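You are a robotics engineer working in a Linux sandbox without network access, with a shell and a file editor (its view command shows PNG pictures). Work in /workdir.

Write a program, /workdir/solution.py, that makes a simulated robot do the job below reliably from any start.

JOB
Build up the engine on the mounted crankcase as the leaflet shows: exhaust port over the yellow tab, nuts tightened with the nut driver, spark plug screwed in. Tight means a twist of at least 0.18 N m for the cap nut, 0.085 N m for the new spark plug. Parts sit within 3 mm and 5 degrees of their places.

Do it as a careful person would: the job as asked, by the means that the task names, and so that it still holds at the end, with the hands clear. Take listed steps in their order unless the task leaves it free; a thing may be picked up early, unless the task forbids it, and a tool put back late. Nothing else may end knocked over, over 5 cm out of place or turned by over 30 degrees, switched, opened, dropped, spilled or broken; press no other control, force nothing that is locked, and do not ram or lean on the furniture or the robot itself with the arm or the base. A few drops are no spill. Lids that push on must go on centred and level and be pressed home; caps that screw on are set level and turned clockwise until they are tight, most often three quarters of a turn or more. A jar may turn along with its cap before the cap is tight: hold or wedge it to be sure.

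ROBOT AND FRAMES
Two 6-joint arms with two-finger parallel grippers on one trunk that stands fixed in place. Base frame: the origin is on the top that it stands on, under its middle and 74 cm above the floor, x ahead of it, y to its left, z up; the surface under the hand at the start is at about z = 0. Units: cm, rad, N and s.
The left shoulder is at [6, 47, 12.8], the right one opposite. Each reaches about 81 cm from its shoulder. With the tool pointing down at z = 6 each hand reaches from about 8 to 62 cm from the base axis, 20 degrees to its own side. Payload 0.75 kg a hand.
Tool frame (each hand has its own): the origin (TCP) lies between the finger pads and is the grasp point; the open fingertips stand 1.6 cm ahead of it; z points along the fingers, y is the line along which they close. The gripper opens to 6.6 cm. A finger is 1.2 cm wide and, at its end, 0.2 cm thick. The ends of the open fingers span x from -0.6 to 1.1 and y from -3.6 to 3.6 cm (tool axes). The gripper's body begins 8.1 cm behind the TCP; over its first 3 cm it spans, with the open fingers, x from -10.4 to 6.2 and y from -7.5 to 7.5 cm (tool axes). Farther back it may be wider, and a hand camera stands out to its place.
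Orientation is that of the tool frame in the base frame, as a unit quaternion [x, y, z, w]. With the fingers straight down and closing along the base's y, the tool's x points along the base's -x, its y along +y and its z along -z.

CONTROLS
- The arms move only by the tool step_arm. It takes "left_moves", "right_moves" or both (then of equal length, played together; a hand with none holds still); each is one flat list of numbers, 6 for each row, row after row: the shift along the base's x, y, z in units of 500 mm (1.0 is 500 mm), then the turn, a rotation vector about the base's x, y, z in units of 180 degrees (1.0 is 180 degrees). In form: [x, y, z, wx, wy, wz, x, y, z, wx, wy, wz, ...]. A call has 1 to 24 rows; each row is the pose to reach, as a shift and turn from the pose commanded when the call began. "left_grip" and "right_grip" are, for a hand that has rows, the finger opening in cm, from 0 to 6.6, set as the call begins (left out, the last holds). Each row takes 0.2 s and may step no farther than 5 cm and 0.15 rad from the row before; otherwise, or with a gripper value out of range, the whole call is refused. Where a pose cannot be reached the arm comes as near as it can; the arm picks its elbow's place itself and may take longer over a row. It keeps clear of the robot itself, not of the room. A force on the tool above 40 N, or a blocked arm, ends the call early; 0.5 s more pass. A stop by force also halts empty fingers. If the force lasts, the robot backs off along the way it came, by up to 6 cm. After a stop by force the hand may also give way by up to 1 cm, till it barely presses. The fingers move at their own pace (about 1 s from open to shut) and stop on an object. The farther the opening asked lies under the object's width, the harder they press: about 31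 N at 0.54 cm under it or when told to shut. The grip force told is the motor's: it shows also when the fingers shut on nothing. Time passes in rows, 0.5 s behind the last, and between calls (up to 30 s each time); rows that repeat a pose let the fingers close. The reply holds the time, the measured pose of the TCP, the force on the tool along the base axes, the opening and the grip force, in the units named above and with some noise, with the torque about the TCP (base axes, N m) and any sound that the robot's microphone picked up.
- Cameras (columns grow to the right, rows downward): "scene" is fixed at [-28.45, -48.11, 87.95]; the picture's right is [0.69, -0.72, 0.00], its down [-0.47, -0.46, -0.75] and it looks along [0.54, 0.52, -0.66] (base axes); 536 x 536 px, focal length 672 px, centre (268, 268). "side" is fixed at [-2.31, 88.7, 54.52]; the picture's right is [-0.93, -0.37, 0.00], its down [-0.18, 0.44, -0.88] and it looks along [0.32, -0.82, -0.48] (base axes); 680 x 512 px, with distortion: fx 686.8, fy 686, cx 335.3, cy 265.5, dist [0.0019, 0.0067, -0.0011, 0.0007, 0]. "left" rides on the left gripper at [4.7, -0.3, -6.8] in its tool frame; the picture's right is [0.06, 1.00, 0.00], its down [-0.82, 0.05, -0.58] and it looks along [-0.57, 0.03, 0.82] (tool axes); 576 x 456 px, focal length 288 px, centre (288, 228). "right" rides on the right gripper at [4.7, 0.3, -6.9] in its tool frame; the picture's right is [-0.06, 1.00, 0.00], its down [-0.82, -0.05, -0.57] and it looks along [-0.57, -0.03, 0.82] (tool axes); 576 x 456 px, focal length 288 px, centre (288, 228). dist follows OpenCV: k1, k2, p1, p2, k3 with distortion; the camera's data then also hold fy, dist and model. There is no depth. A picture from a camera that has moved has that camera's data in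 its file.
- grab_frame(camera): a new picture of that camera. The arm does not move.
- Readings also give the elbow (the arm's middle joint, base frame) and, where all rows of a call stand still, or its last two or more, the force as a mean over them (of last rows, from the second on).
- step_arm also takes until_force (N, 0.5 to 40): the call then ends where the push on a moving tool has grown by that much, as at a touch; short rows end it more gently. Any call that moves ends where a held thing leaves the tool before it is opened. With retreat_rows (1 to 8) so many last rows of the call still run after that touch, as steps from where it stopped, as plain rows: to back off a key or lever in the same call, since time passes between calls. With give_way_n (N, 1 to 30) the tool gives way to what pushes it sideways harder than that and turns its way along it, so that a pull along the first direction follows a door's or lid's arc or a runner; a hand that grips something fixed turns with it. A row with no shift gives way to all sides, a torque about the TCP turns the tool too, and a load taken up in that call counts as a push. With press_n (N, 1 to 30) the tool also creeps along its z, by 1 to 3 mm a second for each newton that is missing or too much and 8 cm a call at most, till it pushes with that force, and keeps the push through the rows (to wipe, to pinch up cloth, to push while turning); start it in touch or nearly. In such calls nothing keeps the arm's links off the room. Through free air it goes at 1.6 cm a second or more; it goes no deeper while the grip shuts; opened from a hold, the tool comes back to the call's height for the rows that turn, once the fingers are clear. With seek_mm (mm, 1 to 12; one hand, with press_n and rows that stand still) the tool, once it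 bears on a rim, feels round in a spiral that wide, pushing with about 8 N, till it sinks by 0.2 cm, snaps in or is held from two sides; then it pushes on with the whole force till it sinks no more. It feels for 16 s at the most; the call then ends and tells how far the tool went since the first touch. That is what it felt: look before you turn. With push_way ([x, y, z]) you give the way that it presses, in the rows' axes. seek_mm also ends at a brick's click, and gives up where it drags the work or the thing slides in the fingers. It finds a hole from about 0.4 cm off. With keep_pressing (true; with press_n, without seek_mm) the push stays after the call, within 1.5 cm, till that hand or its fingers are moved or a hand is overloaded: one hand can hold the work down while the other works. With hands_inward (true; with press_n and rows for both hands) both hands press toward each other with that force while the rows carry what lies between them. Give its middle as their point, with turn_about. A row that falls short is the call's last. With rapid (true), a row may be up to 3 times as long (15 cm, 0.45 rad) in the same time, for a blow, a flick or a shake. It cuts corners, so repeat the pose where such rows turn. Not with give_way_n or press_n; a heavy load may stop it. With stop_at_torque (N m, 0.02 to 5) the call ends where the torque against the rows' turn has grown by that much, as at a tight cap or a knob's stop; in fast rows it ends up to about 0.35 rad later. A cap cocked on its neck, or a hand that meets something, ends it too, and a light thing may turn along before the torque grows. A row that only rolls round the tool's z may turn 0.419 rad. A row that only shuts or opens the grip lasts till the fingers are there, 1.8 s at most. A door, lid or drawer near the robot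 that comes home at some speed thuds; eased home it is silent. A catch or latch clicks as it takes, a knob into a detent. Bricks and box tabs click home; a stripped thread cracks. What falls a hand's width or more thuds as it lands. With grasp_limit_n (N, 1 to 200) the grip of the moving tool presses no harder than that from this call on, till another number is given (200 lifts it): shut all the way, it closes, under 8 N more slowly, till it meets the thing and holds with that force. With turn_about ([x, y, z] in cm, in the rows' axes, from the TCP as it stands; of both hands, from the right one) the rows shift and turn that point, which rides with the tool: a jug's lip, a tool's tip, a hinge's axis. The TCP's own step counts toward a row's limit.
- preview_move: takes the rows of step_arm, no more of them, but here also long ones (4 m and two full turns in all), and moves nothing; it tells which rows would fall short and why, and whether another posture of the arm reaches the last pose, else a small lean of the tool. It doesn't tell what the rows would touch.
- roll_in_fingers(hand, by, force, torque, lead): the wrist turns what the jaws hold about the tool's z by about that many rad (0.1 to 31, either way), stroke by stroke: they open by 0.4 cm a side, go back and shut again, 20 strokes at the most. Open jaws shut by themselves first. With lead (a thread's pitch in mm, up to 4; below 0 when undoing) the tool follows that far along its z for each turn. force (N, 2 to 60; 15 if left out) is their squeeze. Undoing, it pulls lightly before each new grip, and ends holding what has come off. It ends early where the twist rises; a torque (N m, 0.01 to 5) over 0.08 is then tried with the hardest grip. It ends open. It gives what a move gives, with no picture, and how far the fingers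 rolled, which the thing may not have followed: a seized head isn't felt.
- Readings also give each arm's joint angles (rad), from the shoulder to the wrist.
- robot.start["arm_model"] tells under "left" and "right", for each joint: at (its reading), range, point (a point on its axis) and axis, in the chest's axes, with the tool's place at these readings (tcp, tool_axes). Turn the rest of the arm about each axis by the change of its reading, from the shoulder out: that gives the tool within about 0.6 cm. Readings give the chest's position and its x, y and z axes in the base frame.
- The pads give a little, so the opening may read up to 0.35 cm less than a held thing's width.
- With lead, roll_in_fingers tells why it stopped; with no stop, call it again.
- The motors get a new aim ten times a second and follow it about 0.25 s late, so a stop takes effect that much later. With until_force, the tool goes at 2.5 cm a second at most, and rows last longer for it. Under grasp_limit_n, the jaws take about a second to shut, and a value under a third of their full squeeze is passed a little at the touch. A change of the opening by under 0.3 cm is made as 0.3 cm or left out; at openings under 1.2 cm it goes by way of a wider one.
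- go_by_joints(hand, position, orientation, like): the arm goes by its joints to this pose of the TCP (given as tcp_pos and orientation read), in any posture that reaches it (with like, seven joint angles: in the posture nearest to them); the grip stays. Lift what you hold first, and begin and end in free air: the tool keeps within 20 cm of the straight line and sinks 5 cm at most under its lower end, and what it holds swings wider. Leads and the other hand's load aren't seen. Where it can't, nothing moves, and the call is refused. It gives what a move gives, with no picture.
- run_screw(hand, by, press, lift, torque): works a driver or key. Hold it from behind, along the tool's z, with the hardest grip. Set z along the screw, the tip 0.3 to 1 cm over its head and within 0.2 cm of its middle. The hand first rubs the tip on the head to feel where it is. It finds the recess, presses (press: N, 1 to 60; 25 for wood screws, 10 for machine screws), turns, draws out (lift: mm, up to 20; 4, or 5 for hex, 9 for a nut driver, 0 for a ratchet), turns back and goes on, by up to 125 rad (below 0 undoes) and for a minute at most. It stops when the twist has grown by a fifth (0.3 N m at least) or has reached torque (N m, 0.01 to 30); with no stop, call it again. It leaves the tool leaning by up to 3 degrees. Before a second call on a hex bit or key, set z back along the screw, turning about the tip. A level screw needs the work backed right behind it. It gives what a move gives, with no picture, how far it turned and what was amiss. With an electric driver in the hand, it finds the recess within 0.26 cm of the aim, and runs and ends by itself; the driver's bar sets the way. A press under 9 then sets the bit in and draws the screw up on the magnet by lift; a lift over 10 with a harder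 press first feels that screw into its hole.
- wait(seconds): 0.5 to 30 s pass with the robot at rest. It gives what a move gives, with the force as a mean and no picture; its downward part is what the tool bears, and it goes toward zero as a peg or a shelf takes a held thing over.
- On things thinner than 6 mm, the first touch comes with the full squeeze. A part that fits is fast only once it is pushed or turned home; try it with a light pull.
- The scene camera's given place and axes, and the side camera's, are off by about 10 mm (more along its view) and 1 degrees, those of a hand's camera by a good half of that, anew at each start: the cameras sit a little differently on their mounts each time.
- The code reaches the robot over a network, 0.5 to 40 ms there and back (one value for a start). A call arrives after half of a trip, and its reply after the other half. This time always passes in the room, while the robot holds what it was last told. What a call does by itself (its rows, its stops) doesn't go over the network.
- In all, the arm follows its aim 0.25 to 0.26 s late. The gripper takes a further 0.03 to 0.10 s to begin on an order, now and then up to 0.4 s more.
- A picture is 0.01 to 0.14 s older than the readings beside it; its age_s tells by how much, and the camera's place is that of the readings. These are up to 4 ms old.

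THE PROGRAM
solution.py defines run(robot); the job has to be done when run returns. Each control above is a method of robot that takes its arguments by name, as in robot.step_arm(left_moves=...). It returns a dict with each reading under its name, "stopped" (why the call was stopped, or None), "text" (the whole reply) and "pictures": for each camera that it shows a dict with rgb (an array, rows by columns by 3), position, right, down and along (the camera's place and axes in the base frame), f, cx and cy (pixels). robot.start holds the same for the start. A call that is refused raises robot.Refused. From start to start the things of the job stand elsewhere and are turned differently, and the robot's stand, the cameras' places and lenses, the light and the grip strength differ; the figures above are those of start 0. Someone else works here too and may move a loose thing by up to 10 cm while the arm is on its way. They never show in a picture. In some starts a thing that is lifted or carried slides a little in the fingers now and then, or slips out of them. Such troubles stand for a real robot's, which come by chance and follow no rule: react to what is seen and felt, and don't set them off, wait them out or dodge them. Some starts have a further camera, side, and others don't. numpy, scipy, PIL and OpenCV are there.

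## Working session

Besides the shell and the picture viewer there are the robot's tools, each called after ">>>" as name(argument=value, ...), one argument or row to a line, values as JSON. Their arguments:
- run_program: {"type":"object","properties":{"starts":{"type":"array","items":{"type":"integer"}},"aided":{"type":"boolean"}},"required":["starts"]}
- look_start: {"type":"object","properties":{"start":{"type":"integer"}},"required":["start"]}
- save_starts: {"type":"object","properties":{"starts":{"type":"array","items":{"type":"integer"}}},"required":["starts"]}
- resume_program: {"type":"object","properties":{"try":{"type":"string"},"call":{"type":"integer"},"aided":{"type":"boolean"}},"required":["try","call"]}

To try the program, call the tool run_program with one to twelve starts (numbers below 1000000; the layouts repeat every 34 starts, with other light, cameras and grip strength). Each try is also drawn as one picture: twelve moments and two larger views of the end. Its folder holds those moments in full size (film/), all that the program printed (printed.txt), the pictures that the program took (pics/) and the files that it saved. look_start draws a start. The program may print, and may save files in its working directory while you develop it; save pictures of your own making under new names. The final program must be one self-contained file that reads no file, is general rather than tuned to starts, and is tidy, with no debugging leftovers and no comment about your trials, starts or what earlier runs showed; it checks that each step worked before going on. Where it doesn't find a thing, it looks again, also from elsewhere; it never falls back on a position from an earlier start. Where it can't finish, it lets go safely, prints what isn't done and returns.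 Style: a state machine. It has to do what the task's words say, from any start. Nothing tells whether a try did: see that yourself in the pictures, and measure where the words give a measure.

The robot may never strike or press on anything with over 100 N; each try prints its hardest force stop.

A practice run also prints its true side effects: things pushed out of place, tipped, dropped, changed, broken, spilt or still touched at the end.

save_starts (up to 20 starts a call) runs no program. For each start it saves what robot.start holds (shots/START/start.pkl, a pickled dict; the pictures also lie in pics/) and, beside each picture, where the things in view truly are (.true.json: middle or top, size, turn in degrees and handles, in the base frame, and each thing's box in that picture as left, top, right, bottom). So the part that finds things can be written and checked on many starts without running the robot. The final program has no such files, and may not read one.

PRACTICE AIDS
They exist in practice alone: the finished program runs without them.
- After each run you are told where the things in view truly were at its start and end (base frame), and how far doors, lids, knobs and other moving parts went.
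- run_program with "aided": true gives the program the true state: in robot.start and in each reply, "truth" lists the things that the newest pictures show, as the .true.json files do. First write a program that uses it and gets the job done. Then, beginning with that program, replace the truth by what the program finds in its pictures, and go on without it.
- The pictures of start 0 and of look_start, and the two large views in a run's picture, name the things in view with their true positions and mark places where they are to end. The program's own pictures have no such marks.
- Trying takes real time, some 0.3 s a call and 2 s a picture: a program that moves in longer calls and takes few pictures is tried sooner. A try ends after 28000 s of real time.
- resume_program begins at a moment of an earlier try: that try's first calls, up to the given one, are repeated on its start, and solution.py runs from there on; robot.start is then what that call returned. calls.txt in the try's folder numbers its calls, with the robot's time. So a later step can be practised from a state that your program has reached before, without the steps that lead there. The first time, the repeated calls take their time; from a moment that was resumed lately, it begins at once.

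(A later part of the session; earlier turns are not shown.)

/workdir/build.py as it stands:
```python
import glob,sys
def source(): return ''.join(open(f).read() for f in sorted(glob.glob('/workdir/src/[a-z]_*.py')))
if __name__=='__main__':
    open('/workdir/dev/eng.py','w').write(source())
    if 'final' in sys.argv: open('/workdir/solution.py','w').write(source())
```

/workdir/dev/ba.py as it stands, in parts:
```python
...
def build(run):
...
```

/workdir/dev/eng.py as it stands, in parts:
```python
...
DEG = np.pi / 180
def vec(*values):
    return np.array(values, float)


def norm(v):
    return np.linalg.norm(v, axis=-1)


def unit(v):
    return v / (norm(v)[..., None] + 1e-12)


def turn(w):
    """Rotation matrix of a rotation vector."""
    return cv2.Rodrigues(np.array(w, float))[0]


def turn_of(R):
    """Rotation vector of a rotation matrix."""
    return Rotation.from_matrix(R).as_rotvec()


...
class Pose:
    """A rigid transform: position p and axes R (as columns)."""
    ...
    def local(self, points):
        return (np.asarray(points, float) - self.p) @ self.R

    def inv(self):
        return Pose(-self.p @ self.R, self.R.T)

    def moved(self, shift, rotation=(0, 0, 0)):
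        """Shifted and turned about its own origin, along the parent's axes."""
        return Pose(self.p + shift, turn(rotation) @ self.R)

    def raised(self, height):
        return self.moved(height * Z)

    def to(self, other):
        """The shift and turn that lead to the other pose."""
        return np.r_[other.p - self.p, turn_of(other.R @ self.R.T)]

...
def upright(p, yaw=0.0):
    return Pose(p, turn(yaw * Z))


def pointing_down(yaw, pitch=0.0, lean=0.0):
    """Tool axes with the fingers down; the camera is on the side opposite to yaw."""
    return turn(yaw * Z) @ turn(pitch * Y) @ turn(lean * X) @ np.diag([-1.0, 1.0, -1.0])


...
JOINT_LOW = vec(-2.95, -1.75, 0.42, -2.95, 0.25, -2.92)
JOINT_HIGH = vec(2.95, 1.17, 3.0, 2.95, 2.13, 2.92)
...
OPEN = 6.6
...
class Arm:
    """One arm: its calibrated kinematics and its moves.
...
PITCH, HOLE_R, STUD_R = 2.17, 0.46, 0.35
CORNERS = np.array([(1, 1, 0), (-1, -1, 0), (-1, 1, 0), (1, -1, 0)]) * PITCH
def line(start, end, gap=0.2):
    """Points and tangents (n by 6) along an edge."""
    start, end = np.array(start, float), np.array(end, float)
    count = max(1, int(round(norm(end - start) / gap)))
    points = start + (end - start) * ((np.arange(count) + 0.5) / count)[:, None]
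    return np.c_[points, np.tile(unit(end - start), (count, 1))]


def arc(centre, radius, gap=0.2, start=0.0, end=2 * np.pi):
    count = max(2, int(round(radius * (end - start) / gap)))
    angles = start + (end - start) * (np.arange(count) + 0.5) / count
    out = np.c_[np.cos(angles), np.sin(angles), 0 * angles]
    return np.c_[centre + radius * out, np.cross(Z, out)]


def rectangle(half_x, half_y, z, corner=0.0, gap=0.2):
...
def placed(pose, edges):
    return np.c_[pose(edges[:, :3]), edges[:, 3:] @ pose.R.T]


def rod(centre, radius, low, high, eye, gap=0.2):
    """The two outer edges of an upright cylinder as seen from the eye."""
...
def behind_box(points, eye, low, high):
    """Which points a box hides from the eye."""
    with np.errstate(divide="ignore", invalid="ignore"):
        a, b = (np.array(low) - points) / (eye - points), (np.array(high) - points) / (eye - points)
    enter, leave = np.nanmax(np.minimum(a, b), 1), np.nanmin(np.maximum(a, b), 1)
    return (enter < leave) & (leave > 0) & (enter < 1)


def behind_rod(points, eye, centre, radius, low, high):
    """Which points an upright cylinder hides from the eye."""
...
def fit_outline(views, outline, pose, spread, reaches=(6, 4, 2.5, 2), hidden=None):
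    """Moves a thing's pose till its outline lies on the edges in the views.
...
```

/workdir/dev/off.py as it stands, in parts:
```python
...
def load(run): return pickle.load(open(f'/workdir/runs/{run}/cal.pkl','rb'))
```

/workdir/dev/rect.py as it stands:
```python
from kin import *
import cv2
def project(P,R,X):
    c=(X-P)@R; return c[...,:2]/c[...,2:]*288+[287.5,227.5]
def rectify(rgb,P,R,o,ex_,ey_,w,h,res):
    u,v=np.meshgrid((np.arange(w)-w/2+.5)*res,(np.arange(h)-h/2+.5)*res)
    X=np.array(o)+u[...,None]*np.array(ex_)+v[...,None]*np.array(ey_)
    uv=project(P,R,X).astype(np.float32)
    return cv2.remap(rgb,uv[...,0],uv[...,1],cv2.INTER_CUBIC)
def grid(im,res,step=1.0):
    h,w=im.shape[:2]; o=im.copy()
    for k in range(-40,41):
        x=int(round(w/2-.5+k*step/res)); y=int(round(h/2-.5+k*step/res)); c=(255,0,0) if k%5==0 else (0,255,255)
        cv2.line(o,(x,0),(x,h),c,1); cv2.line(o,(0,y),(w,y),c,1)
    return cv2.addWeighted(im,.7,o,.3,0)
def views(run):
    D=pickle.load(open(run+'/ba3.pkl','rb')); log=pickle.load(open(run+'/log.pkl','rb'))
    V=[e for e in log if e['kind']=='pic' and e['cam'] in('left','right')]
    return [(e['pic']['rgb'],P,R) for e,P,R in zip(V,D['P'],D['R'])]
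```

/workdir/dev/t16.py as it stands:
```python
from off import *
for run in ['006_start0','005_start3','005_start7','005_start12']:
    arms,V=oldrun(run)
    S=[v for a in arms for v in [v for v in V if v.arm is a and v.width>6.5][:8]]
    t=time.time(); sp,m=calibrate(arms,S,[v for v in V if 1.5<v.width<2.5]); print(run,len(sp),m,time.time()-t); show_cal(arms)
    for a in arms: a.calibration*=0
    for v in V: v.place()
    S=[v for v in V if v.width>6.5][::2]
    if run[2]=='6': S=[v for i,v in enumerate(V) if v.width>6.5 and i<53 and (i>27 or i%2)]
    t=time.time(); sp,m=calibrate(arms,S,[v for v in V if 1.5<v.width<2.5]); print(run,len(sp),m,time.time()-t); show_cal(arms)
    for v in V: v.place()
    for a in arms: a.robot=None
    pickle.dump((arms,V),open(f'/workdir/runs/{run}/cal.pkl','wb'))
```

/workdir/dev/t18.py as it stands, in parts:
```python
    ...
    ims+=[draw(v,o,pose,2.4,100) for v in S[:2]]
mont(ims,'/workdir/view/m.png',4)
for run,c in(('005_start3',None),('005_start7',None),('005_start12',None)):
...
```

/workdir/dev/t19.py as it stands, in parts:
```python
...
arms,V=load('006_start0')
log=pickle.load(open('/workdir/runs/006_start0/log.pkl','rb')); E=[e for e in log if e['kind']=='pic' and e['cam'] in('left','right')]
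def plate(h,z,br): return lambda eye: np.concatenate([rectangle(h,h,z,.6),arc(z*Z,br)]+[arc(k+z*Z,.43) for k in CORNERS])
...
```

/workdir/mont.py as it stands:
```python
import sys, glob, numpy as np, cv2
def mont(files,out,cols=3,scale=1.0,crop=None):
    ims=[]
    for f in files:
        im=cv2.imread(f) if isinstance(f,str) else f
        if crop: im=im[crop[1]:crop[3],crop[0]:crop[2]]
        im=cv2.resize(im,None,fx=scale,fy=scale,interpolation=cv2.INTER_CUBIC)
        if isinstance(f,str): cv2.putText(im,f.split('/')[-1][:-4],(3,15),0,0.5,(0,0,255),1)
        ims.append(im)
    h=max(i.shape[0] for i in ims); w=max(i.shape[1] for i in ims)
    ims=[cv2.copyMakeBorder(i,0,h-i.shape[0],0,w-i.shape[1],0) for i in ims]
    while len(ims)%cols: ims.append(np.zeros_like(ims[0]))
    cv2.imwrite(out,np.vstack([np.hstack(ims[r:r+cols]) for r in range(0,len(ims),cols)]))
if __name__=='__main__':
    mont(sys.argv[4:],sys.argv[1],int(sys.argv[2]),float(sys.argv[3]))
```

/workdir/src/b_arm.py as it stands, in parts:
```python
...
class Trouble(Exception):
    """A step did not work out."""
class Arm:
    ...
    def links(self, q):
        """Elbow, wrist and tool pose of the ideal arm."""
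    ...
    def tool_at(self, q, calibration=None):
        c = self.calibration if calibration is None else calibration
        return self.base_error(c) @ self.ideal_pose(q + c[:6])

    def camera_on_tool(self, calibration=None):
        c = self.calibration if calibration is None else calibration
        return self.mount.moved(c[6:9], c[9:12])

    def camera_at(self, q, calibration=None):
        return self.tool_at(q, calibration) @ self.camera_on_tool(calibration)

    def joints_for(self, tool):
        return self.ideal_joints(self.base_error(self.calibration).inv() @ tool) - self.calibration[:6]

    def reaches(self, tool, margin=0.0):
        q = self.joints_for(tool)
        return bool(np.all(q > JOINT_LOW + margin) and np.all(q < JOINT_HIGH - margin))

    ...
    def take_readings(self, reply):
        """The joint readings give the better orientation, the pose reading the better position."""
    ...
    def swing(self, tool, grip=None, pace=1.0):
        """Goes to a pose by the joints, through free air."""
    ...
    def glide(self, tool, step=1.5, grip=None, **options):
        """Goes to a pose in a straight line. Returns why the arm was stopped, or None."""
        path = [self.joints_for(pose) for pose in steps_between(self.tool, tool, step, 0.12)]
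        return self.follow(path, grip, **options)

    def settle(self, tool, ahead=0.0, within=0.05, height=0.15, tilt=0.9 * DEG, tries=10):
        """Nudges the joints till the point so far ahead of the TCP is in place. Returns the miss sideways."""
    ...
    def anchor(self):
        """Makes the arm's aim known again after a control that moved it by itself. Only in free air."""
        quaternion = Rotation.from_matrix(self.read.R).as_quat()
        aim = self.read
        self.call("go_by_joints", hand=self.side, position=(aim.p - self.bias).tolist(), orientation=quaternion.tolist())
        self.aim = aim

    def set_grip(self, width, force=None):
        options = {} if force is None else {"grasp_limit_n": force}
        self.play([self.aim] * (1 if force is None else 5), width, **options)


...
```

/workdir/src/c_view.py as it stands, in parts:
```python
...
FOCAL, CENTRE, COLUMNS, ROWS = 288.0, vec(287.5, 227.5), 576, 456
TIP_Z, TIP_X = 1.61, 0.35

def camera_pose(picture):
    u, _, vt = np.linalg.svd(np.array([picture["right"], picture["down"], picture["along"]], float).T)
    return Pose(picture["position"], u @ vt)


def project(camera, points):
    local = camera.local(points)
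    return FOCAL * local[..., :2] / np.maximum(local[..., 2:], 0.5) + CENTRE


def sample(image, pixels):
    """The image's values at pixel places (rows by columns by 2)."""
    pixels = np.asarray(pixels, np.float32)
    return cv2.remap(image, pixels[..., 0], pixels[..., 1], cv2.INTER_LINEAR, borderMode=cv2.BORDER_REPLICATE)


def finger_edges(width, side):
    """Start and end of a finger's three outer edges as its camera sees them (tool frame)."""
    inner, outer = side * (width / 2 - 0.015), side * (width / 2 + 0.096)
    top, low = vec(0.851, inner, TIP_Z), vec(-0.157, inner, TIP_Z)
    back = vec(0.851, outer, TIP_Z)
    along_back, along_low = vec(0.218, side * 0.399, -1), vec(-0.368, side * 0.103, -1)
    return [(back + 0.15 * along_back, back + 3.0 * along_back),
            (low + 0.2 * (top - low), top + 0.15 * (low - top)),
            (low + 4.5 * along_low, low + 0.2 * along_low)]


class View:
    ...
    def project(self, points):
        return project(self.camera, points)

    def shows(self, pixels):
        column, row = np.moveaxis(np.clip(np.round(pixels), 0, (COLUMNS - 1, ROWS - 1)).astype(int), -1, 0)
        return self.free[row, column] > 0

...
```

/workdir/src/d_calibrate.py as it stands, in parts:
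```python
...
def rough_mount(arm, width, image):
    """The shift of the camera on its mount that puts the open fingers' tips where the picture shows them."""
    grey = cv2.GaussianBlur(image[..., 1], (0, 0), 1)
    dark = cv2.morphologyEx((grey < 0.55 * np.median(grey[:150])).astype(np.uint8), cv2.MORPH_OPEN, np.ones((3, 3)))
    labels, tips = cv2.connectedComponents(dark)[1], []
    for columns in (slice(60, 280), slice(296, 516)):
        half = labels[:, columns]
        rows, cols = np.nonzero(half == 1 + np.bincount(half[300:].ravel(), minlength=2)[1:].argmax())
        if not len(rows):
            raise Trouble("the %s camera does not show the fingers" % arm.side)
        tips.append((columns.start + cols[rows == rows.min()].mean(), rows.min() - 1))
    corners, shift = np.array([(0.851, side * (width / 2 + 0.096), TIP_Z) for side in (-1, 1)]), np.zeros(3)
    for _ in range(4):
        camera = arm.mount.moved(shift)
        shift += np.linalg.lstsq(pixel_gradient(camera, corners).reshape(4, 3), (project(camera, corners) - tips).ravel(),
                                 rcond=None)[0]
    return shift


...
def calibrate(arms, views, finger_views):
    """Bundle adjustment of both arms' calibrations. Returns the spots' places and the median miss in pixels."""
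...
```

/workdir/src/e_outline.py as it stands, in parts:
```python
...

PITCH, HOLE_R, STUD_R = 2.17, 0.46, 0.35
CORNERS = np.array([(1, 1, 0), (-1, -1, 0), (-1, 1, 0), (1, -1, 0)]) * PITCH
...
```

```bash
cd /workdir/src; python3 - <<'E'
s=open('c_view.py').read()
s=s.replace("TIP_Z, TIP_X = 1.61, 0.35","TIP_Z, TIP_X = 1.6, 0.35").replace("side * (width / 2 - 0.015), side * (width / 2 + 0.096)","side * width / 2, side * (width / 2 + 0.11)")
s=s.replace("0.851","0.854").replace("-0.157","-0.161").replace("vec(0.218, side * 0.399, -1), vec(-0.368, side * 0.103, -1)","vec(0.191, side * 0.467, -1), vec(-0.36, side * 0.1, -1)")
open('c_view.py','w').write(s)
s=open('d_calibrate.py').read().replace("(0.851, side * (width / 2 + 0.096), TIP_Z) for side in (-1, 1)]), np","(0.854, side * (width / 2 + 0.11), TIP_Z) for side in (-1, 1)]), np"); open('d_calibrate.py','w').write(s)
s=open('e_outline.py').read().replace("2.17, 0.46, 0.35","2.15, 0.425, 0.345"); open('e_outline.py','w').write(s)
E
cd ..; python3 build.py; cd dev; python3 t16.py >/dev/null; cat > t23.py <<'E'
from off import *
arms,V=load('006_start0'); a=arms[0]; a.calibration=np.zeros(17); v=V[0]; rng=np.random.default_rng(1)
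gx,gy=np.meshgrid(np.arange(-2,56,3.),np.arange(-4,58,3.)); G=np.c_[gx.ravel(),gy.ravel(),0*gx.ravel()]
G=G[(norm(G-(6,47,0))>13)&(norm(G)>7)&((G[:,0]>14)|(G[:,1]<38))]
C=[]
while len(C)<2500:
    c=(rng.integers(12,43),rng.integers(11,48),rng.choice([24,27,30]),rng.integers(-18,18)*10,rng.choice([-5,5,15,25]),rng.choice([-15,0,15]))
    t=Pose(c[:3],pointing_down(*(np.array(c[3:])*DEG)))
    if not a.reaches(t,.2): continue
    q=a.joints_for(t); w=a.links(q)[1]
    if w[1]<9 or abs(q[3])>.8 or abs(q[5])>2.4 or norm((t.p-a.shoulder)[:2])<21: continue
    cam=a.camera_at(q); uv=project(cam,G); d=G-cam.p
    s=v.shows(uv)*(cam.local(G)[:,2]>5)*np.clip((cam.p[2]/norm(d)-.6)/.25,0,1)
    if s.sum()<70: continue
    C.append((c,s,q))
def score(I):
    s=sum(C[i][1] for i in I); Q=np.array([C[i][2] for i in I])
    F=np.c_[np.ones(len(I)),np.cos(Q[:,5]),np.sin(Q[:,5]),Q[:,3]*2,Q[:,4]*3]
    return -np.mean(np.exp(-s*1.0))*30-.25*np.trace(np.linalg.inv(F.T@F+1e-3*np.eye(5))[1:,1:])
best=None
for rep in range(3):
  I=list(rng.integers(0,len(C),8))
  for it in range(3):
    for k in range(8): I[k]=max(range(len(C)),key=lambda i:score(I[:k]+[i]+I[k+1:]))
  if best is None or score(I)>score(best): best=I
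I=sorted(best,key=lambda i:C[i][2][5]); s=sum(C[i][1] for i in I); print(score(I),np.percentile(s,[0,2,10,50]))
for i in I: print(tuple(int(x) for x in C[i][0]),C[i][2]/DEG)
E
python3 t23.py
```

```text
-1.2997098309265325 [1.07 1.93 2.76 4.06]
(38, 16, 30, -180, 25, 15) [  47.29   -0.94   82.14   -7.56   70.87 -135.35]
(35, 25, 30, -180, 25, 0) [  46.94  -10.4    91.37  -18.18   81.79 -133.2 ]
(16, 13, 30, 160, -5, 0) [  71.41    2.75   72.94    4.09  107.39 -127.47]
(30, 36, 30, -90, 25, 15) [ 45.48 -16.64  98.55 -28.94 103.4  -53.37]
(28, 33, 30, -30, -5, -15) [ 20.58 -20.06  98.17  15.82  99.11  -7.18]
(17, 22, 30, 40, 25, 0) [ 48.26 -17.62  98.24  25.34  99.23  92.42]
(37, 44, 30, 90, -5, 0) [  8.69  -7.39  84.74  -5.08 103.36  97.55]
(29, 17, 30, 80, 25, 0) [ 41.56  -5.51  86.18  21.16  85.91 122.54]
```

```bash
cd /workdir/dev; cat > t24.py <<'E'
from off import *
import json,glob
out={}
for s in range(34):
    st=pickle.load(open(f'/workdir/shots/{s}/start.pkl','rb')); res=[]
    for c,p in st['pictures'].items():
        hsv=cv2.cvtColor(p['rgb'],cv2.COLOR_RGB2HSV); m=((hsv[...,0]>21)&(hsv[...,0]<33)&(hsv[...,1]>160)&(hsv[...,2]>110)).astype(np.uint8)
        n,l,stt,cen=cv2.connectedComponentsWithStats(m); cam=camera_pose(p)
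        for k in np.argsort(-stt[1:,4])[:3]+1:
            if stt[k,4]<25: continue
            d=cam.R@np.r_[(cen[k]-[p['cx'],p['cy']])/p['f'],1]; x=cam.p+d*(9-cam.p[2])/d[2]
            if 10<x[0]<42 and abs(x[1])<25: res.append(x[:2]+[3.9,0]); break
    T={t['name']:t for f in glob.glob(f'/workdir/shots/{s}/pics/*.true.json') for t in json.load(open(f))['things']}
    if res:
        c=np.median(res,0); out[s]=c; print(s,c.round(0),len(res),'L %.0f R %.0f'%(norm(c-[6,47]),norm(c-[6,-47])),T.get('teal nut driver',{}).get('centre'))
pickle.dump(out,open('/workdir/dev/crank.pkl','wb'))
arms,V=load('006_start0'); a=arms[0]
print(st['arm_model']['left'] if 0 else '')
for z in(13,20,23,25,27,29,31): print(z,np.sqrt(60.55**2-(z+19.97-12.8)**2).round(1),end='; ')
E
python3 t24.py
```

```text
0 [33.  8.] 3 L 47 R 61 [48.4, -32.5, 8.5]
1 [32.  2.] 4 L 52 R 56 [27.0, -45.5, 8.5]
2 [28. -1.] 3 L 53 R 51 [38.6, -46.5, 8.5]
3 [32. -4.] 4 L 57 R 51 [28.9, -46.3, 8.5]
4 [24.  2.] 2 L 48 R 52 None
5 [21.  0.] 2 L 49 R 50 [34.9, -41.8, 8.5]
6 [23. -9.] 2 L 59 R 42 [38.7, -44.8, 8.5]
7 [32.  7.] 3 L 48 R 60 [36.7, -40.3, 8.5]
8 [17.  9.] 1 L 39 R 57 [28.1, -37.9, 8.5]
9 [27.  3.] 3 L 49 R 54 [36.4, -42.9, 8.5]
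10 [32. -8.] 4 L 60 R 47 [33.9, -50.1, 8.5]
11 [32. -8.] 4 L 61 R 46 [47.9, -48.5, 8.5]
12 [27. -4.] 3 L 55 R 48 [32.4, -44.5, 8.5]
13 [32. -9.] 3 L 62 R 46 [32.6, -55.6, 8.5]
14 [31.  2.] 4 L 52 R 55 [47.3, -39.5, 8.5]
15 [33. -8.] 4 L 61 R 47 None
16 [23. -3.] 2 L 53 R 47 [38.0, -43.6, 8.5]
17 [33. -9.] 3 L 62 R 47 [27.0, -52.3, 8.5]
18 [31. -3.] 2 L 56 R 51 [40.1, -46.0, 8.5]
19 [31. -3.] 4 L 56 R 50 [28.8, -45.8, 8.5]
20 [27.  6.] 2 L 46 R 57 [34.1, -38.3, 8.5]
21 [22.  3.] 2 L 47 R 52 [34.5, -44.4, 8.5]
22 [23. -3.] 2 L 53 R 47 [35.7, -48.3, 8.5]
23 [32.  2.] 3 L 52 R 55 [29.7, -40.7, 8.5]
24 [32.  3.] 3 L 51 R 56 [37.3, -42.7, 8.5]
25 [32.  6.] 4 L 49 R 59 [49.9, -32.2, 8.5]
26 [32. -8.] 4 L 61 R 47 [51.9, -50.9, 8.5]
27 [24.  1.] 2 L 49 R 51 [21.7, -40.8, 8.5]
28 [28. -3.] 4 L 54 R 49 [41.7, -45.3, 8.5]
29 [27.  2.] 3 L 50 R 53 None
30 [20. -9.] 1 L 58 R 40 [28.5, -55.6, 8.5]
31 [17.  5.] 2 L 44 R 53 [25.1, -40.1, 8.5]
32 [27. -3.] 4 L 55 R 49 [38.3, -49.4, 8.5]
33 [28. -2.] 4 L 54 R 50 [43.4, -36.1, 8.5]

13 57.1; 20 54.1; 23 52.5; 25 51.3; 27 50.0; 29 48.6; 31 47.0; 
```

```bash
cd /workdir/dev; cat > t25.py <<'E'
from off import *
from rect import grid
arms,V=load('006_start0')
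log=pickle.load(open('/workdir/runs/006_start0/log.pkl','rb')); E=[e for e in log if e['kind']=='pic' and e['cam'] in('left','right')]
ims=[]
for i in (53,55,56,57):
    v=V[i]; o=arms[1-arms.index(v.arm)]; o.take_readings(E[i]['o'])
    k=log.index(E[i]) if 0 else [j for j,e in enumerate(log) if e is E[i]][0]
    o.take_readings([e for e in log[:k] if e['kind']=='move'][-1]['o']); T=o.tool
    eye=T.local(v.camera.p); ax=X if abs(eye[1])>abs(eye[0]) else Y; print(i,eye)
    u,w=np.meshgrid((np.arange(560)-279.5)*.05,(np.arange(560)-279.5)*.05)
    P=T(u[...,None]*ax+(w[...,None]-10)*Z); im=sample(v.rgb,v.project(P))[...,::-1]
    ims.append(grid((255*(im/255.)**.6).astype(np.uint8),.05,1.0))
mont(ims,'/workdir/view/m.png',4,.85)
E
python3 t25.py
```

```text
53 [  0.02 -26.89 -12.65]
55 [-18.89 -19.   -12.81]
56 [-26.84  -0.19 -12.85]
57 [-19.21  18.66 -13.07]
```

View /workdir/view/m.png

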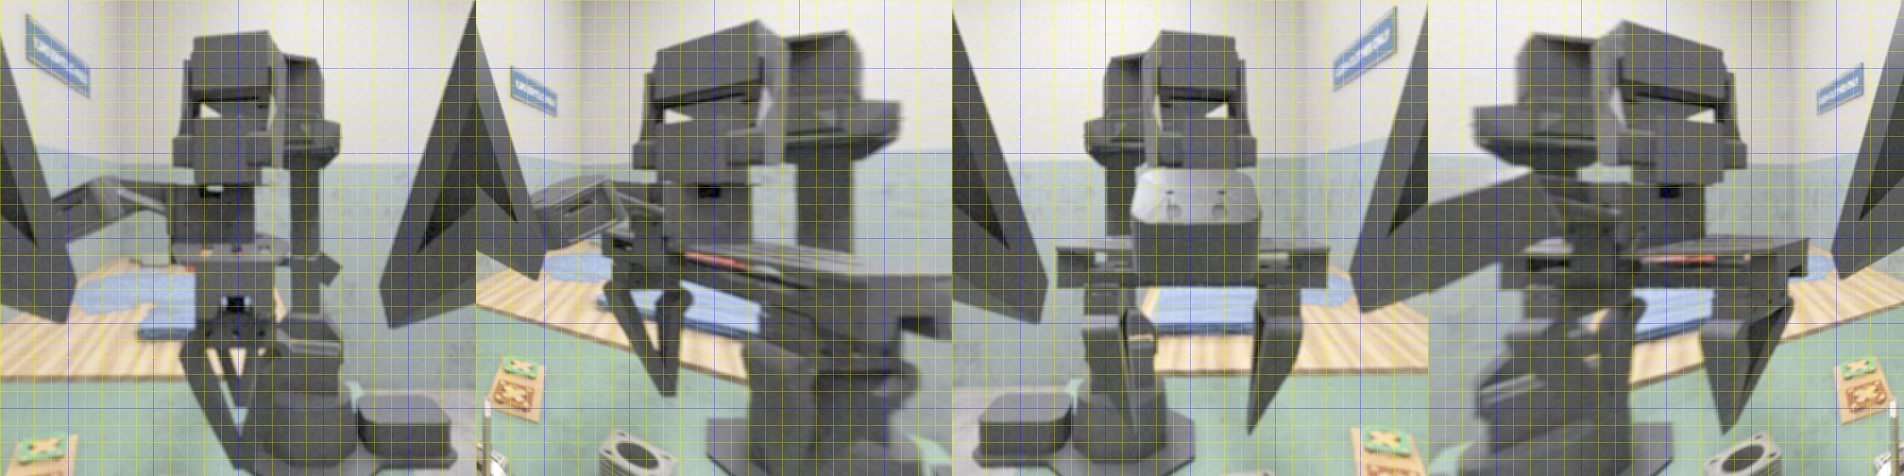

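```bash
cd /workdir/src; cat > f_things.py <<'E'


# ----------------------------------------------------------------------------- the things of the job
# Each thing's frame has its origin in the middle of its underside and z along its axis.

DECK, PISTON_TOP, STUD_TOP, PLATE_TOP = 9.8, 12.5, 17.6, 0.8
GASKET, BARREL, HEAD_PLATE, HEAD = 0.2, 5.4, 1.28, 2.58
BARREL_SEAT = DECK + GASKET
HEAD_SEAT = BARREL_SEAT + BARREL + GASKET
NUT_SEAT = HEAD_SEAT + HEAD_PLATE


def flange(half, z, bore, corner=0.6):
    return np.concatenate([rectangle(half, half, z, corner), arc(z * Z, bore)] + [arc(c + z * Z, HOLE_R) for c in CORNERS])


def crankcase_outline(eye):
    edges = np.concatenate([rod(c, STUD_R, DECK + 0.5, STUD_TOP - 0.2, eye, 0.25) for c in CORNERS]
                           + [arc(c + STUD_TOP * Z, STUD_R - 0.03) for c in CORNERS]
                           + [rectangle(3.0, 3.0, DECK, 0.6, 0.3), arc(PISTON_TOP * Z, 2.0),
                              rectangle(5.75, 7.0, PLATE_TOP, gap=0.5)])
    hidden = behind_rod(edges[:, :3], eye, vec(0, 0, 0), 1.95, DECK, PISTON_TOP - 0.05)
    for low, high in CRANKCASE_BOXES[1:]:
        hidden |= behind_box(edges[:, :3], eye, np.add(low, 0.2), np.subtract(high, 0.2))
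    for c in CORNERS:
        hidden |= behind_rod(edges[:, :3], eye, c, STUD_R - 0.08, DECK, STUD_TOP - 0.05)
    return edges[~hidden]


CRANKCASE_BOXES = [((-5.8, -7, 0), (5.8, 7, PLATE_TOP)), ((-3.9, -3.1, 0), (3.9, 3.1, 7.5)), ((-3, -3, 0), (3, 3, DECK)),
                   ((-4.7, -1.5, 8), (-3, 1.5, 9.6)), ((-4.1, 3, 1.5), (4.1, 6.6, 9.1)), ((-0.6, 6, 4.5), (0.6, 8.2, 5.7)),
                   ((-2.7, -5.9, 2.4), (2.7, -3, 7.8)), ((-0.9, -7.6, 4.2), (0.9, -5, 6))]
BASE_GASKET_EDGES, HEAD_GASKET_EDGES = flange(2.95, GASKET, 2.14, 0.55), flange(2.95, GASKET, 2.04, 0.55)
BARREL_EDGES = flange(3.0, BARREL, 2.04)
HEAD_EDGES = np.concatenate([flange(3.0, HEAD_PLATE, 0, 0.65)[lambda_index] for lambda_index in [slice(None)]])


def head_outline(eye):
    fins = np.concatenate([line((1.5, side * 0.78, HEAD), (2.9, side * 0.78, HEAD)) for side in (-1, 1)])
    edges = np.concatenate([rectangle(3.0, 3.0, HEAD_PLATE, 0.65), arc(HEAD * Z, 1.32), arc(HEAD * Z, 0.68)]
                           + [arc(c + HEAD_PLATE * Z, HOLE_R) for c in CORNERS]
                           + [placed(upright((0, 0, 0), k * np.pi / 2), fins) for k in range(4)])
    return edges[~(behind_box(edges[:, :3], eye, (-3.1, -0.8, 1), (3.1, 0.8, HEAD - 0.1))
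                   | behind_box(edges[:, :3], eye, (-0.8, -3.1, 1), (0.8, 3.1, HEAD - 0.1)))]


class Thing:
    """Something on the table: its outline for the cameras, its boxes for the planner, and where it is."""

    def __init__(self, name, outline, boxes):
        self.name, self.outline, self.boxes, self.pose = name, outline, boxes, None


class Part(Thing):
    """A square part that goes over the four studs."""

    def __init__(self, name, outline, boxes, seat, grip_height, width, squeeze, turns):
        super().__init__(name, outline, boxes)
        self.seat, self.grip_height, self.width, self.squeeze, self.turns = seat, grip_height, width, squeeze, turns


def base_gasket_outline(eye):
    return BASE_GASKET_EDGES


def head_gasket_outline(eye):
    return HEAD_GASKET_EDGES


def barrel_outline(eye):
    return BARREL_EDGES


def make_parts():
    """The parts in the leaflet's order. The barrel's exhaust port is on its -x side, like the crankcase's tab."""
    sheet = [((-2.95, -2.95, 0), (2.95, 2.95, GASKET))]
    return [Part("base gasket", base_gasket_outline, sheet, DECK, -0.35, 5.9, 12, 4),
            Part("barrel", barrel_outline, [((-3, -3, 0), (3, 3, BARREL)), ((-4.1, -1.4, 0.5), (-3, 1.4, 3))],
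                 BARREL_SEAT, 3.2, 6.0, 200, 1),
            Part("head gasket", head_gasket_outline, sheet, HEAD_SEAT - GASKET, -0.35, 5.9, 12, 4),
            Part("head", head_outline, [((-3, -3, 0), (3, 3, HEAD))], HEAD_SEAT, 0.6, 6.0, 200, 4)]
E
sed -i '/^HEAD_EDGES/d' f_things.py
cat > h_plan.py <<'E'


# ----------------------------------------------------------------------------- keeping clear


def box_points(low, high, gap=2.0):
    axes = [np.linspace(a, b, 2 + int((b - a) / gap)) for a, b in zip(low, high)]
    points = np.array(list(itertools.product(*axes)))
    return points[np.any((points == low) | (points == high), 1)]


HAND_BODY = np.concatenate([box_points((-2.6, -7.5, -10.2), (2.6, 7.5, -8.1)), box_points((3, -1.2, -9), (6.3, 1.2, -6.9)),
                            box_points((-10.4, -2.5, -14), (-3.5, 2.5, -10.3), 2.6),
                            box_points((-3.5, -3.3, -22), (3.5, 3.3, -10), 4)])
FINGER_SECTIONS = [(0, 0.85, 0.11), (0.5, 0.95, 0.35), (1.1, 1.06, 0.62), (2, 1.24, 1.05), (3, 1.45, 1.5),
                   (4.2, 2.0, 2.1), (5.6, 2.6, 3.0), (7.5, 1.8, 3.0)]
ROBOT_BOXES = [(Pose(), (-5, -5, 0), (5, 5, 4.8)), (Pose(), (-4, -3.6, 0), (3.6, 3.6, 11)),
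               (Pose((0, 0, 8), turn(-0.38 * Y)), (-2.4, -2.2, 0), (2.4, 2.2, 70))] \
    + [box for y in (-47, 47) for box in ((Pose((6, y, 0)), (-10.5, -10.5, 0), (10.5, 10.5, 1.5)),
                                          (Pose((6, y, 0)), (-6.5, -6.5, 0), (6.5, 6.5, 16)))]


def finger_points(width):
    return np.array([(x, side * (width / 2 + y), TIP_Z - back) for back, top, thick in FINGER_SECTIONS
                     for x in np.linspace(-0.16 - 0.36 * min(back, 6), top, 3) for y in (0.1 * back, thick) for side in (-1, 1)])


class Room:
    """The obstacles at one moment, as boxes."""

    def __init__(self, boxes):
        self.R = np.array([pose.R for pose, _, _ in boxes])
        self.centre = np.array([pose(np.add(low, high) / 2) for pose, low, high in boxes])
        self.half = np.array([np.subtract(high, low) / 2 for _, low, high in boxes])

    def distance(self, points):
        """From each point to the nearest box; below zero inside."""
        beyond = abs((points - self.centre[:, None]) @ self.R) - self.half[:, None]
        return (norm(np.maximum(beyond, 0)) + np.minimum(beyond.max(-1), 0)).min(0)

    def gaps(self, arm, tool, width):
        """How clear the fingers are, and how clear the hand's body and the forearm."""
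        elbow, wrist, _ = arm.links(arm.joints_for(tool))
        body = tool(HAND_BODY)
        return (self.distance(tool(finger_points(width))).min(),
                min(self.distance(body).min(), body[:, 2].min(), self.distance(np.linspace(wrist, elbow, 8)[:6]).min() - 4))

    def clearance(self, arm, tool, width, load=None):
        points = tool(finger_points(width) if load is None else np.r_[finger_points(width), load])
        return min(self.gaps(arm, tool, width)[1], self.distance(points).min(), points[:, 2].min())


def hand_at(point, yaw, pitch=0.0, lean=0.0):
    """The tool pose that has the middle of the fingertips at a point."""
    R = pointing_down(yaw, pitch, lean)
    return Pose(point - R @ vec(TIP_X, 0, TIP_Z), R)


def strain(arm, tool):
    """Zero in an easy posture, growing toward the joints' limits, and infinite beyond them."""
    q = arm.joints_for(tool)
    room = np.minimum(q - JOINT_LOW, JOINT_HIGH - q)
    return np.inf if room.min() < 0 else float((np.maximum(1 - room / 0.35, 0) ** 2).sum())


def route(arm, room, goal, width, load=None):
    """Poses from the hand's place to the goal: straight up, through free air by the joints, and straight down."""
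    start, best = arm.tool, None
    lifts = (0, 2, 4, 7, 10, 14, 18, 22, 26)
    ups, downs = ([pose for pose in (end.raised(h) for h in lifts) if arm.reaches(pose) or pose.p[2] == end.p[2]]
                  for end in (start, goal))
    ups, downs = (sorted(poses, key=lambda pose: room.clearance(arm, pose, width, load) < 1.5)[:6] for poses in (ups, downs))
    for arch in (0, 8, 16):
        for up, down in sorted(itertools.product(ups, downs), key=lambda pair: pair[0].p[2] + pair[1].p[2]):
            stops = [arm.joints_for(up), arm.joints_for(down)]
            if arch:
                middle = arm.tool_at(np.mean(stops, 0)).raised(arch)
                middle = middle.moved(0.6 * arch * unit((arm.shoulder - middle.p) * (1, 1, 0)))
                if not arm.reaches(middle):
                    continue
                stops.insert(1, arm.joints_for(middle))
            least = np.inf
            for a, b in zip(stops, stops[1:]):
                for q in np.linspace(a, b, 3 + int(abs(b - a) @ vec(22, 20, 15, 8, 8, 5))):
                    least = min(least, room.clearance(arm, arm.tool_at(q), width, load))
                    if best and least < best[0]:
                        break
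            if best is None or least > best[0]:
                best = least, [arm.tool_at(q) for q in stops]
            if least >= 1.5:
                return best[1]
    if best is None or best[0] < 0.4:
        raise Trouble("the %s arm has no clear way" % arm.side)
    return best[1]
E
cat > k_job.py <<'E'


# ----------------------------------------------------------------------------- the job

SURVEY = [(37, 44, 30, 90, -5, 0), (29, 17, 30, 80, 25, 0), (17, 22, 30, 40, 25, 0), (28, 33, 30, -30, -5, -15),
          (30, 36, 30, -90, 25, 15), (16, 13, 30, 160, -5, 0), (38, 16, 30, 180, 25, 15), (35, 25, 30, 180, 25, 0)]


class Job:
    """What the robot knows, and the skills that it works with."""

    def __init__(self, robot):
        self.arms = [Arm(robot, "left"), Arm(robot, "right")]
        self.views, self.finger_views = [], []
        self.crankcase = Thing("crankcase", crankcase_outline, CRANKCASE_BOXES + [((-2.55, -2.55, 0), (2.55, 2.55, STUD_TOP))])
        self.parts = make_parts()
        self.others = []
        self.seen_by = {}
        self.held = None

    def things(self):
        return [self.crankcase] + self.parts + self.others

    def room(self, *ignored):
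        return Room(ROBOT_BOXES + [(thing.pose, low, high) for thing in self.things() for low, high in thing.boxes
                                   if thing.pose is not None and thing not in ignored])

    def park(self, arm):
        goal = Pose((30, -49 * arm.sign, 31), pointing_down(0))
        if norm(arm.tool.p - goal.p) > 3:
            self.travel(arm, goal)

    def travel(self, arm, goal, grip=None, held=None):
        """Takes the hand to a pose on a clear way. held is the thing in the hand and its pose in the tool's frame."""
        if abs(goal.p[1]) < 32:
            self.park(self.arms[arm.side == "left"])
        load = held and held[1](np.concatenate([box_points(low, high) for low, high in held[0].boxes]))
        stops = route(arm, self.room(*(held or ())[:1]), goal, max(arm.width, grip or 0), load)
        if norm(stops[0].p - arm.tool.p) > 0.5 and arm.glide(stops[0], 3):
            raise Trouble("the %s arm was stopped on its way up" % arm.side)
        for stop in stops[1:]:
            arm.swing(stop, grip)
        if norm(stops[-1].p - goal.p) > 0.5 and arm.glide(goal, 2.5):
            raise Trouble("the %s arm was stopped on its way down" % arm.side)

    def survey(self):
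        for arm in self.arms:
            arm.anchor()
        for arm in self.arms:
            arm.swing(Pose((30, -49 * arm.sign, 31), pointing_down(0)), OPEN)
        for arm in self.arms:
            for k, (x, y, z, yaw, pitch, lean) in enumerate(SURVEY):
                mirror = -arm.sign
                arm.swing(Pose((x, mirror * y, z), pointing_down(mirror * yaw * DEG, pitch * DEG, mirror * lean * DEG)))
                self.views.append(arm.look())
                if k == 0:
                    arm.set_grip(2.0)
                    self.finger_views.append(arm.look())
                    arm.set_grip(OPEN)
            arm.swing(Pose((30, -49 * arm.sign, 31), pointing_down(0)))
        self.spots, miss = calibrate(self.arms, self.views, self.finger_views)
        return miss

    def viewpoint(self, arm, point, yaw, distance=15.0, pitches=(15, 0, 28, -12, -25), turns=(0, 20, -20, 45, -45, 90, -90, 135, -135, 180)):
        """A clear pose from which the arm's camera sees the point, with the hand as near to the yaw as may be."""
        room = self.room()
        for farther, aside, pitch in itertools.product((0, 4, 9), turns, pitches):
            R = pointing_down(yaw + aside * DEG, pitch * DEG)
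            tool = Pose(point - R @ arm.camera_on_tool()((distance + farther) * unit(vec(0, -0.3, 1))), R)
            if strain(arm, tool) < 0.5 and room.clearance(arm, tool, OPEN) > 1.5:
                return tool
        return None

    def look_at(self, arm, point, yaw, **options):
        tool = self.viewpoint(arm, point, yaw, **options)
        if tool is None:
            raise Trouble("the %s hand finds no place to look from" % arm.side)
        self.travel(arm, tool, OPEN)
        return arm.look()

    def measure_crankcase(self):
        close = []
        for arm in self.arms:
            point = self.crankcase.pose((0, 0, 14.5))
            outward = np.arctan2(*(point - arm.shoulder)[1::-1])
            for aside, pitches in ((0, (-10, -25)), (60, (10, -10, -25)), (120, (25, 35)), (-60, (-10, -25)), (-120, (25, 35))):
                tool = self.viewpoint(arm, point, outward + aside * DEG, 15, pitches, (0, -15 * np.sign(aside), -30 * np.sign(aside)))
                if tool is not None:
                    self.travel(arm, tool, OPEN)
                    close.append(arm.look())
        self.views += close
        self.spots, miss = calibrate(self.arms, self.views, self.finger_views)
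        self.crankcase.pose, share = fit_outline(close, crankcase_outline, self.crankcase.pose,
                                                 vec(1, 1, 0.1, 0.002, 0.002, 0.1), (10, 8, 6, 4, 3, 2))
        for arm in self.arms:
            self.seen_by[arm.side], share = fit_outline([view for view in close if view.arm is arm], crankcase_outline,
                                                        self.crankcase.pose, vec(0.2, 0.2, 0.2, 0.003, 0.003, 0.02), (3, 2, 2))
            trace("crank", arm.side, len([v for v in close if v.arm is arm]), self.seen_by[arm.side].p, turn_of(self.seen_by[arm.side].R) / DEG, share, miss)

    # parts

    def seat_poses(self, arm, part):
        return [self.seen_by[arm.side] @ upright(part.seat * Z, k * np.pi / 2) for k in range(part.turns)]

    def plan_part(self, part):
        """The best (arm, part in the tool's frame, seat) with which one hand takes the part to its seat."""
        room, plans = self.room(part), []
        for arm, k, pitch in itertools.product(self.arms, range(4), (0, -12, 12, -24, 24, -35)):
            tool = hand_at(part.pose(part.grip_height * Z), part.pose.yaw + k * np.pi / 2, pitch * DEG)
            cost = abs(pitch) / 30 + strain(arm, tool) + strain(arm, tool.raised(5))
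            if cost == np.inf:
                continue
            gaps = np.min([room.gaps(arm, tool.raised(h), OPEN) for h in (0, 1.5, 4, 8)], 0)
            if gaps[0] < 0.15 or gaps[1] < 0.8:
                continue
            cost += 2 * max(0, 1 - gaps[1] / 2.5)
            grasp = tool.inv() @ part.pose
            for seat in self.seat_poses(arm, part):
                low = seat @ grasp.inv()
                high = low.raised(STUD_TOP + 2.5 - part.seat)
                total = cost + 2 * strain(arm, high) + strain(arm, low)
                if total < np.inf and room.gaps(arm, low, OPEN)[1] > 0.6:
                    plans.append((total, arm, grasp, seat))
        trace("plans", part.name, len(plans))
        return min(plans, key=lambda plan: plan[0])[1:] if plans else None

    def take_part(self, part):
        arm, grasp, seat = self.plan_part(part)
        view = self.look_at(arm, part.pose((0, 0, part.boxes[0][1][2])), (part.pose @ grasp.inv()).yaw + np.pi)
        part.pose, share = fit_outline([view], part.outline, part.pose, vec(1, 1, 0.2, 0.002, 0.002, 0.1), (12, 8, 6, 4, 2.5, 2))
        trace("seen", part.name, arm.side, part.pose.p, part.pose.yaw / DEG, share)
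        tool = part.pose @ grasp.inv()
        above = tool.raised(part.boxes[0][1][2] - part.grip_height + 0.8)
        self.travel(arm, above, OPEN)
        trace("settled", arm.settle(above, TIP_Z, 0.08, 0.3))
        arm.glide(tool, 1.0)
        trace("settled", arm.settle(tool, TIP_Z, 0.12, 0.12))
        arm.set_grip(0, part.squeeze)
        grasp = arm.tool.inv() @ part.pose
        trace("width", arm.width, arm.reply[arm.side + "_finger_force"])
        arm.glide(arm.tool.raised(4), 1.0)
        return arm, self.grasp_seen(arm, part, grasp), seat

    def grasp_seen(self, arm, part, grasp):
        view = arm.look()
        pose, share = fit_outline([view], part.outline, view.tool @ grasp, vec(0.3, 0.3, 0.3, 0.05, 0.05, 0.05), (12, 8, 6, 4, 2.5, 2))
        d = (view.tool @ grasp).to(pose)
        trace("in hand", d[:3], d[3:] / DEG, share, arm.width)
        return view.tool.inv() @ pose

    def set_part(self, arm, part, grasp, seat):
        gap = STUD_TOP - part.seat
        self.travel(arm, (seat @ grasp.inv()).raised(gap + 1.8), held=(part, grasp))
        grasp = self.grasp_seen(arm, part, grasp)
        low = seat @ grasp.inv()
        for attempt in range(4):
            arm.glide(low.raised(gap + 0.35), 0.8)
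            trace("settled", arm.settle(low.raised(gap + 0.35), grasp.p[2], 0.035, 0.15, 0.6 * DEG))
            stop = arm.glide(low.raised(gap - 0.7), 0.3, rest=1)
            miss = (arm.tool @ grasp).to(seat)
            trace("entered", -miss[2] - gap, miss[:2], miss[3:] / DEG, arm.force, stop)
            if -miss[2] < gap - 0.35:
                break
            arm.glide(low.raised(gap + 1), 0.8)
            grasp = self.grasp_seen(arm, part, grasp)
            low = seat @ grasp.inv()
        end = max(0.0, 0.35 - part.grip_height)
        for h in np.linspace(gap - 0.7, end, 2 + int(gap / 2))[1:]:
            stop = arm.glide(low.raised(h), 0.6)
            miss = (arm.tool @ grasp).to(seat)
            trace("down", h, -miss[2], miss[:2], miss[3:] / DEG, arm.force, stop)
        arm.set_grip(OPEN, 200)
        part.pose = seat
        arm.glide(arm.tool.raised(gap + 2 - part.grip_height), 1.5)
        arm.look()
E
cd ..; cat > dev/harness.py <<'E'
"""development harness: call counting, tracing, snapshots"""
import sys,os,pickle,time,importlib.util,traceback,json,gzip
import numpy as np
np.set_printoptions(suppress=True,linewidth=200,precision=2)
sys.path[:0]=['/workdir','/workdir/dev']
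class Proxy:
    def __init__(s,robot,n=0): s._r=robot; s.start=robot.start; s.Refused=robot.Refused; s.n=n; s.truth={}; s.t=robot.start.get('time',0); s.f=open('log.txt','w'); s.note(robot.start); s.t0=time.time()
    def note(s,o):
        s.t=o.get('time',s.t)
        if o.get('truth'): s.last_truth=o['truth']
    def __getattr__(s,name):
        fn=getattr(s._r,name)
        def call(**a):
            s.n+=1; o=fn(**a); s.note(o)
            if name not in('step_arm','grab_frame','go_by_joints') or o.get('stopped'):
                extra=[l for l in o['text'].split('\n') if not l.startswith(('left','right','chest','time'))]
                s.trace('  >',name,{k:v for k,v in a.items() if 'moves' not in k},'|',o.get('stopped'),'|',' '.join(extra)[:400])
            elif 'sound' in o['text']: s.trace('  > sound',[l for l in o['text'].split('\n') if 'sound' in l])
            return o
        return call
    def trace(s,*a):
        print('[%d %.0fs]'%(s.n,s.t),*[round(float(x),3) if isinstance(x,(float,np.floating)) else x for x in a],file=s.f,flush=True)
def load_module():
    import build,types
    m=types.ModuleType('eng'); sys.modules['eng']=m; src=build.source(); open('eng_used.py','w').write(src); exec(compile(src,os.path.abspath('eng_used.py'),'exec'),m.__dict__); return m
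def snapshot(job,rob,name):
    for a in job.arms: a.robot=None
    try: pickle.dump((job,rob.n),open(f'snap_{name}.pkl','wb'))
    finally:
        for a in job.arms: a.robot=rob
    rob.trace('SNAP',name,'call',rob.n,'real %.0f'%(time.time()-rob.t0))
def restore(robot,path):
    job,n=pickle.load(open(path,'rb')); rob=Proxy(robot,n)
    for a in job.arms: a.robot=rob
    return job,rob
def start_number(): return int(os.getcwd().split('start')[-1].split('_')[0].split('/')[0])
def true_things(n):
    import glob
    T={}
    for f in glob.glob(f'/workdir/shots/{n%34}/pics/*.true.json'):
        for t in json.load(open(f))['things']: T[t['name'],tuple(t['centre'])]=t
    return list(T.values())
E
cat > dev/x1.py <<'E'
from harness import *
def from_truth(E,job,T,n):
    DEG=E.DEG; seen=set()
    for t in T:
        key=(t['name'],round(t['centre'][0]),round(t['centre'][1]))
        if key in seen: continue
        seen.add(key)
        nm=t['name']; p=E.upright(np.r_[t['centre'][:2],t['foot_top_z'][0]],t['yaw']*DEG); sz=np.array(t['size'])
        if 'base gasket' in nm: job.parts[0].pose=p
        elif 'barrel' in nm: job.parts[1].pose=p@E.upright((0,.55,0),np.pi/2)
        elif 'head gasket' in nm: job.parts[2].pose=p
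        elif 'cylinder head' in nm: job.parts[3].pose=p
        else:
            th=E.Thing(nm,None,[((-sz[0]/2,-sz[1]/2,0),(sz[0]/2,sz[1]/2,t['foot_top_z'][1]-t['foot_top_z'][0]))]); th.pose=p; th.truth=t
            if 'rest' in nm: th.boxes=[((-8.5,-4,0),(8.5,4,.6))]
            if 'plug' in nm: th.boxes=[((-2.9,-2.9,0),(2.9,2.9,1.9))]
            if 'leaflet' in nm: th.pose=p@E.Pose((0,-9.65,0),E.turn(-33*DEG*E.X)); th.boxes=[((-21,0,0),(21,15,32))]
            job.others.append(th)
    job.crankcase.pose=E.upright(np.r_[pickle.load(open('/workdir/dev/crank.pkl','rb'))[n%34],0])
def run(robot):
    E=load_module(); rob=Proxy(robot); E.trace=rob.trace; job=E.Job(rob); n=start_number()
    T=list(true_things(n)); g=E.Arm.look
    def look(s):
        v=g(s); T.extend(t for t in getattr(rob,'last_truth',[]) if not any(u['name']==t['name'] and abs(u['centre'][0]-t['centre'][0])+abs(u['centre'][1]-t['centre'][1])<1 for u in T)); return v
    E.Arm.look=look
    rob.trace('miss',job.survey()); E.Arm.look=g
    from_truth(E,job,T,n)
    best=max((E.fit_outline(job.views,E.crankcase_outline,job.crankcase.pose.moved((dx,dy,0)),E.vec(1,1,0,0,0,.1),(10,7,4,2)) for dx in(-1,0,1) for dy in(-1,0,1)),key=lambda r:r[1])
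    job.crankcase.pose=best[0]; rob.trace(best[0].p,best[1])
    snapshot(job,rob,'survey')
    job.measure_crankcase(); snapshot(job,rob,'crank')
    for k,part in enumerate(job.parts):
        arm,grasp,seat=job.take_part(part); snapshot(job,rob,f'took{k}')
        job.set_part(arm,part,grasp,seat); snapshot(job,rob,f'set{k}')
E
cat > solution.py <<'E'
import sys; sys.path.insert(0,'/workdir/dev')
from x1 import run
E
python3 build.py; python3 -c "
import sys; sys.path.insert(0,'dev'); import eng"
```

```text
(no output)
```

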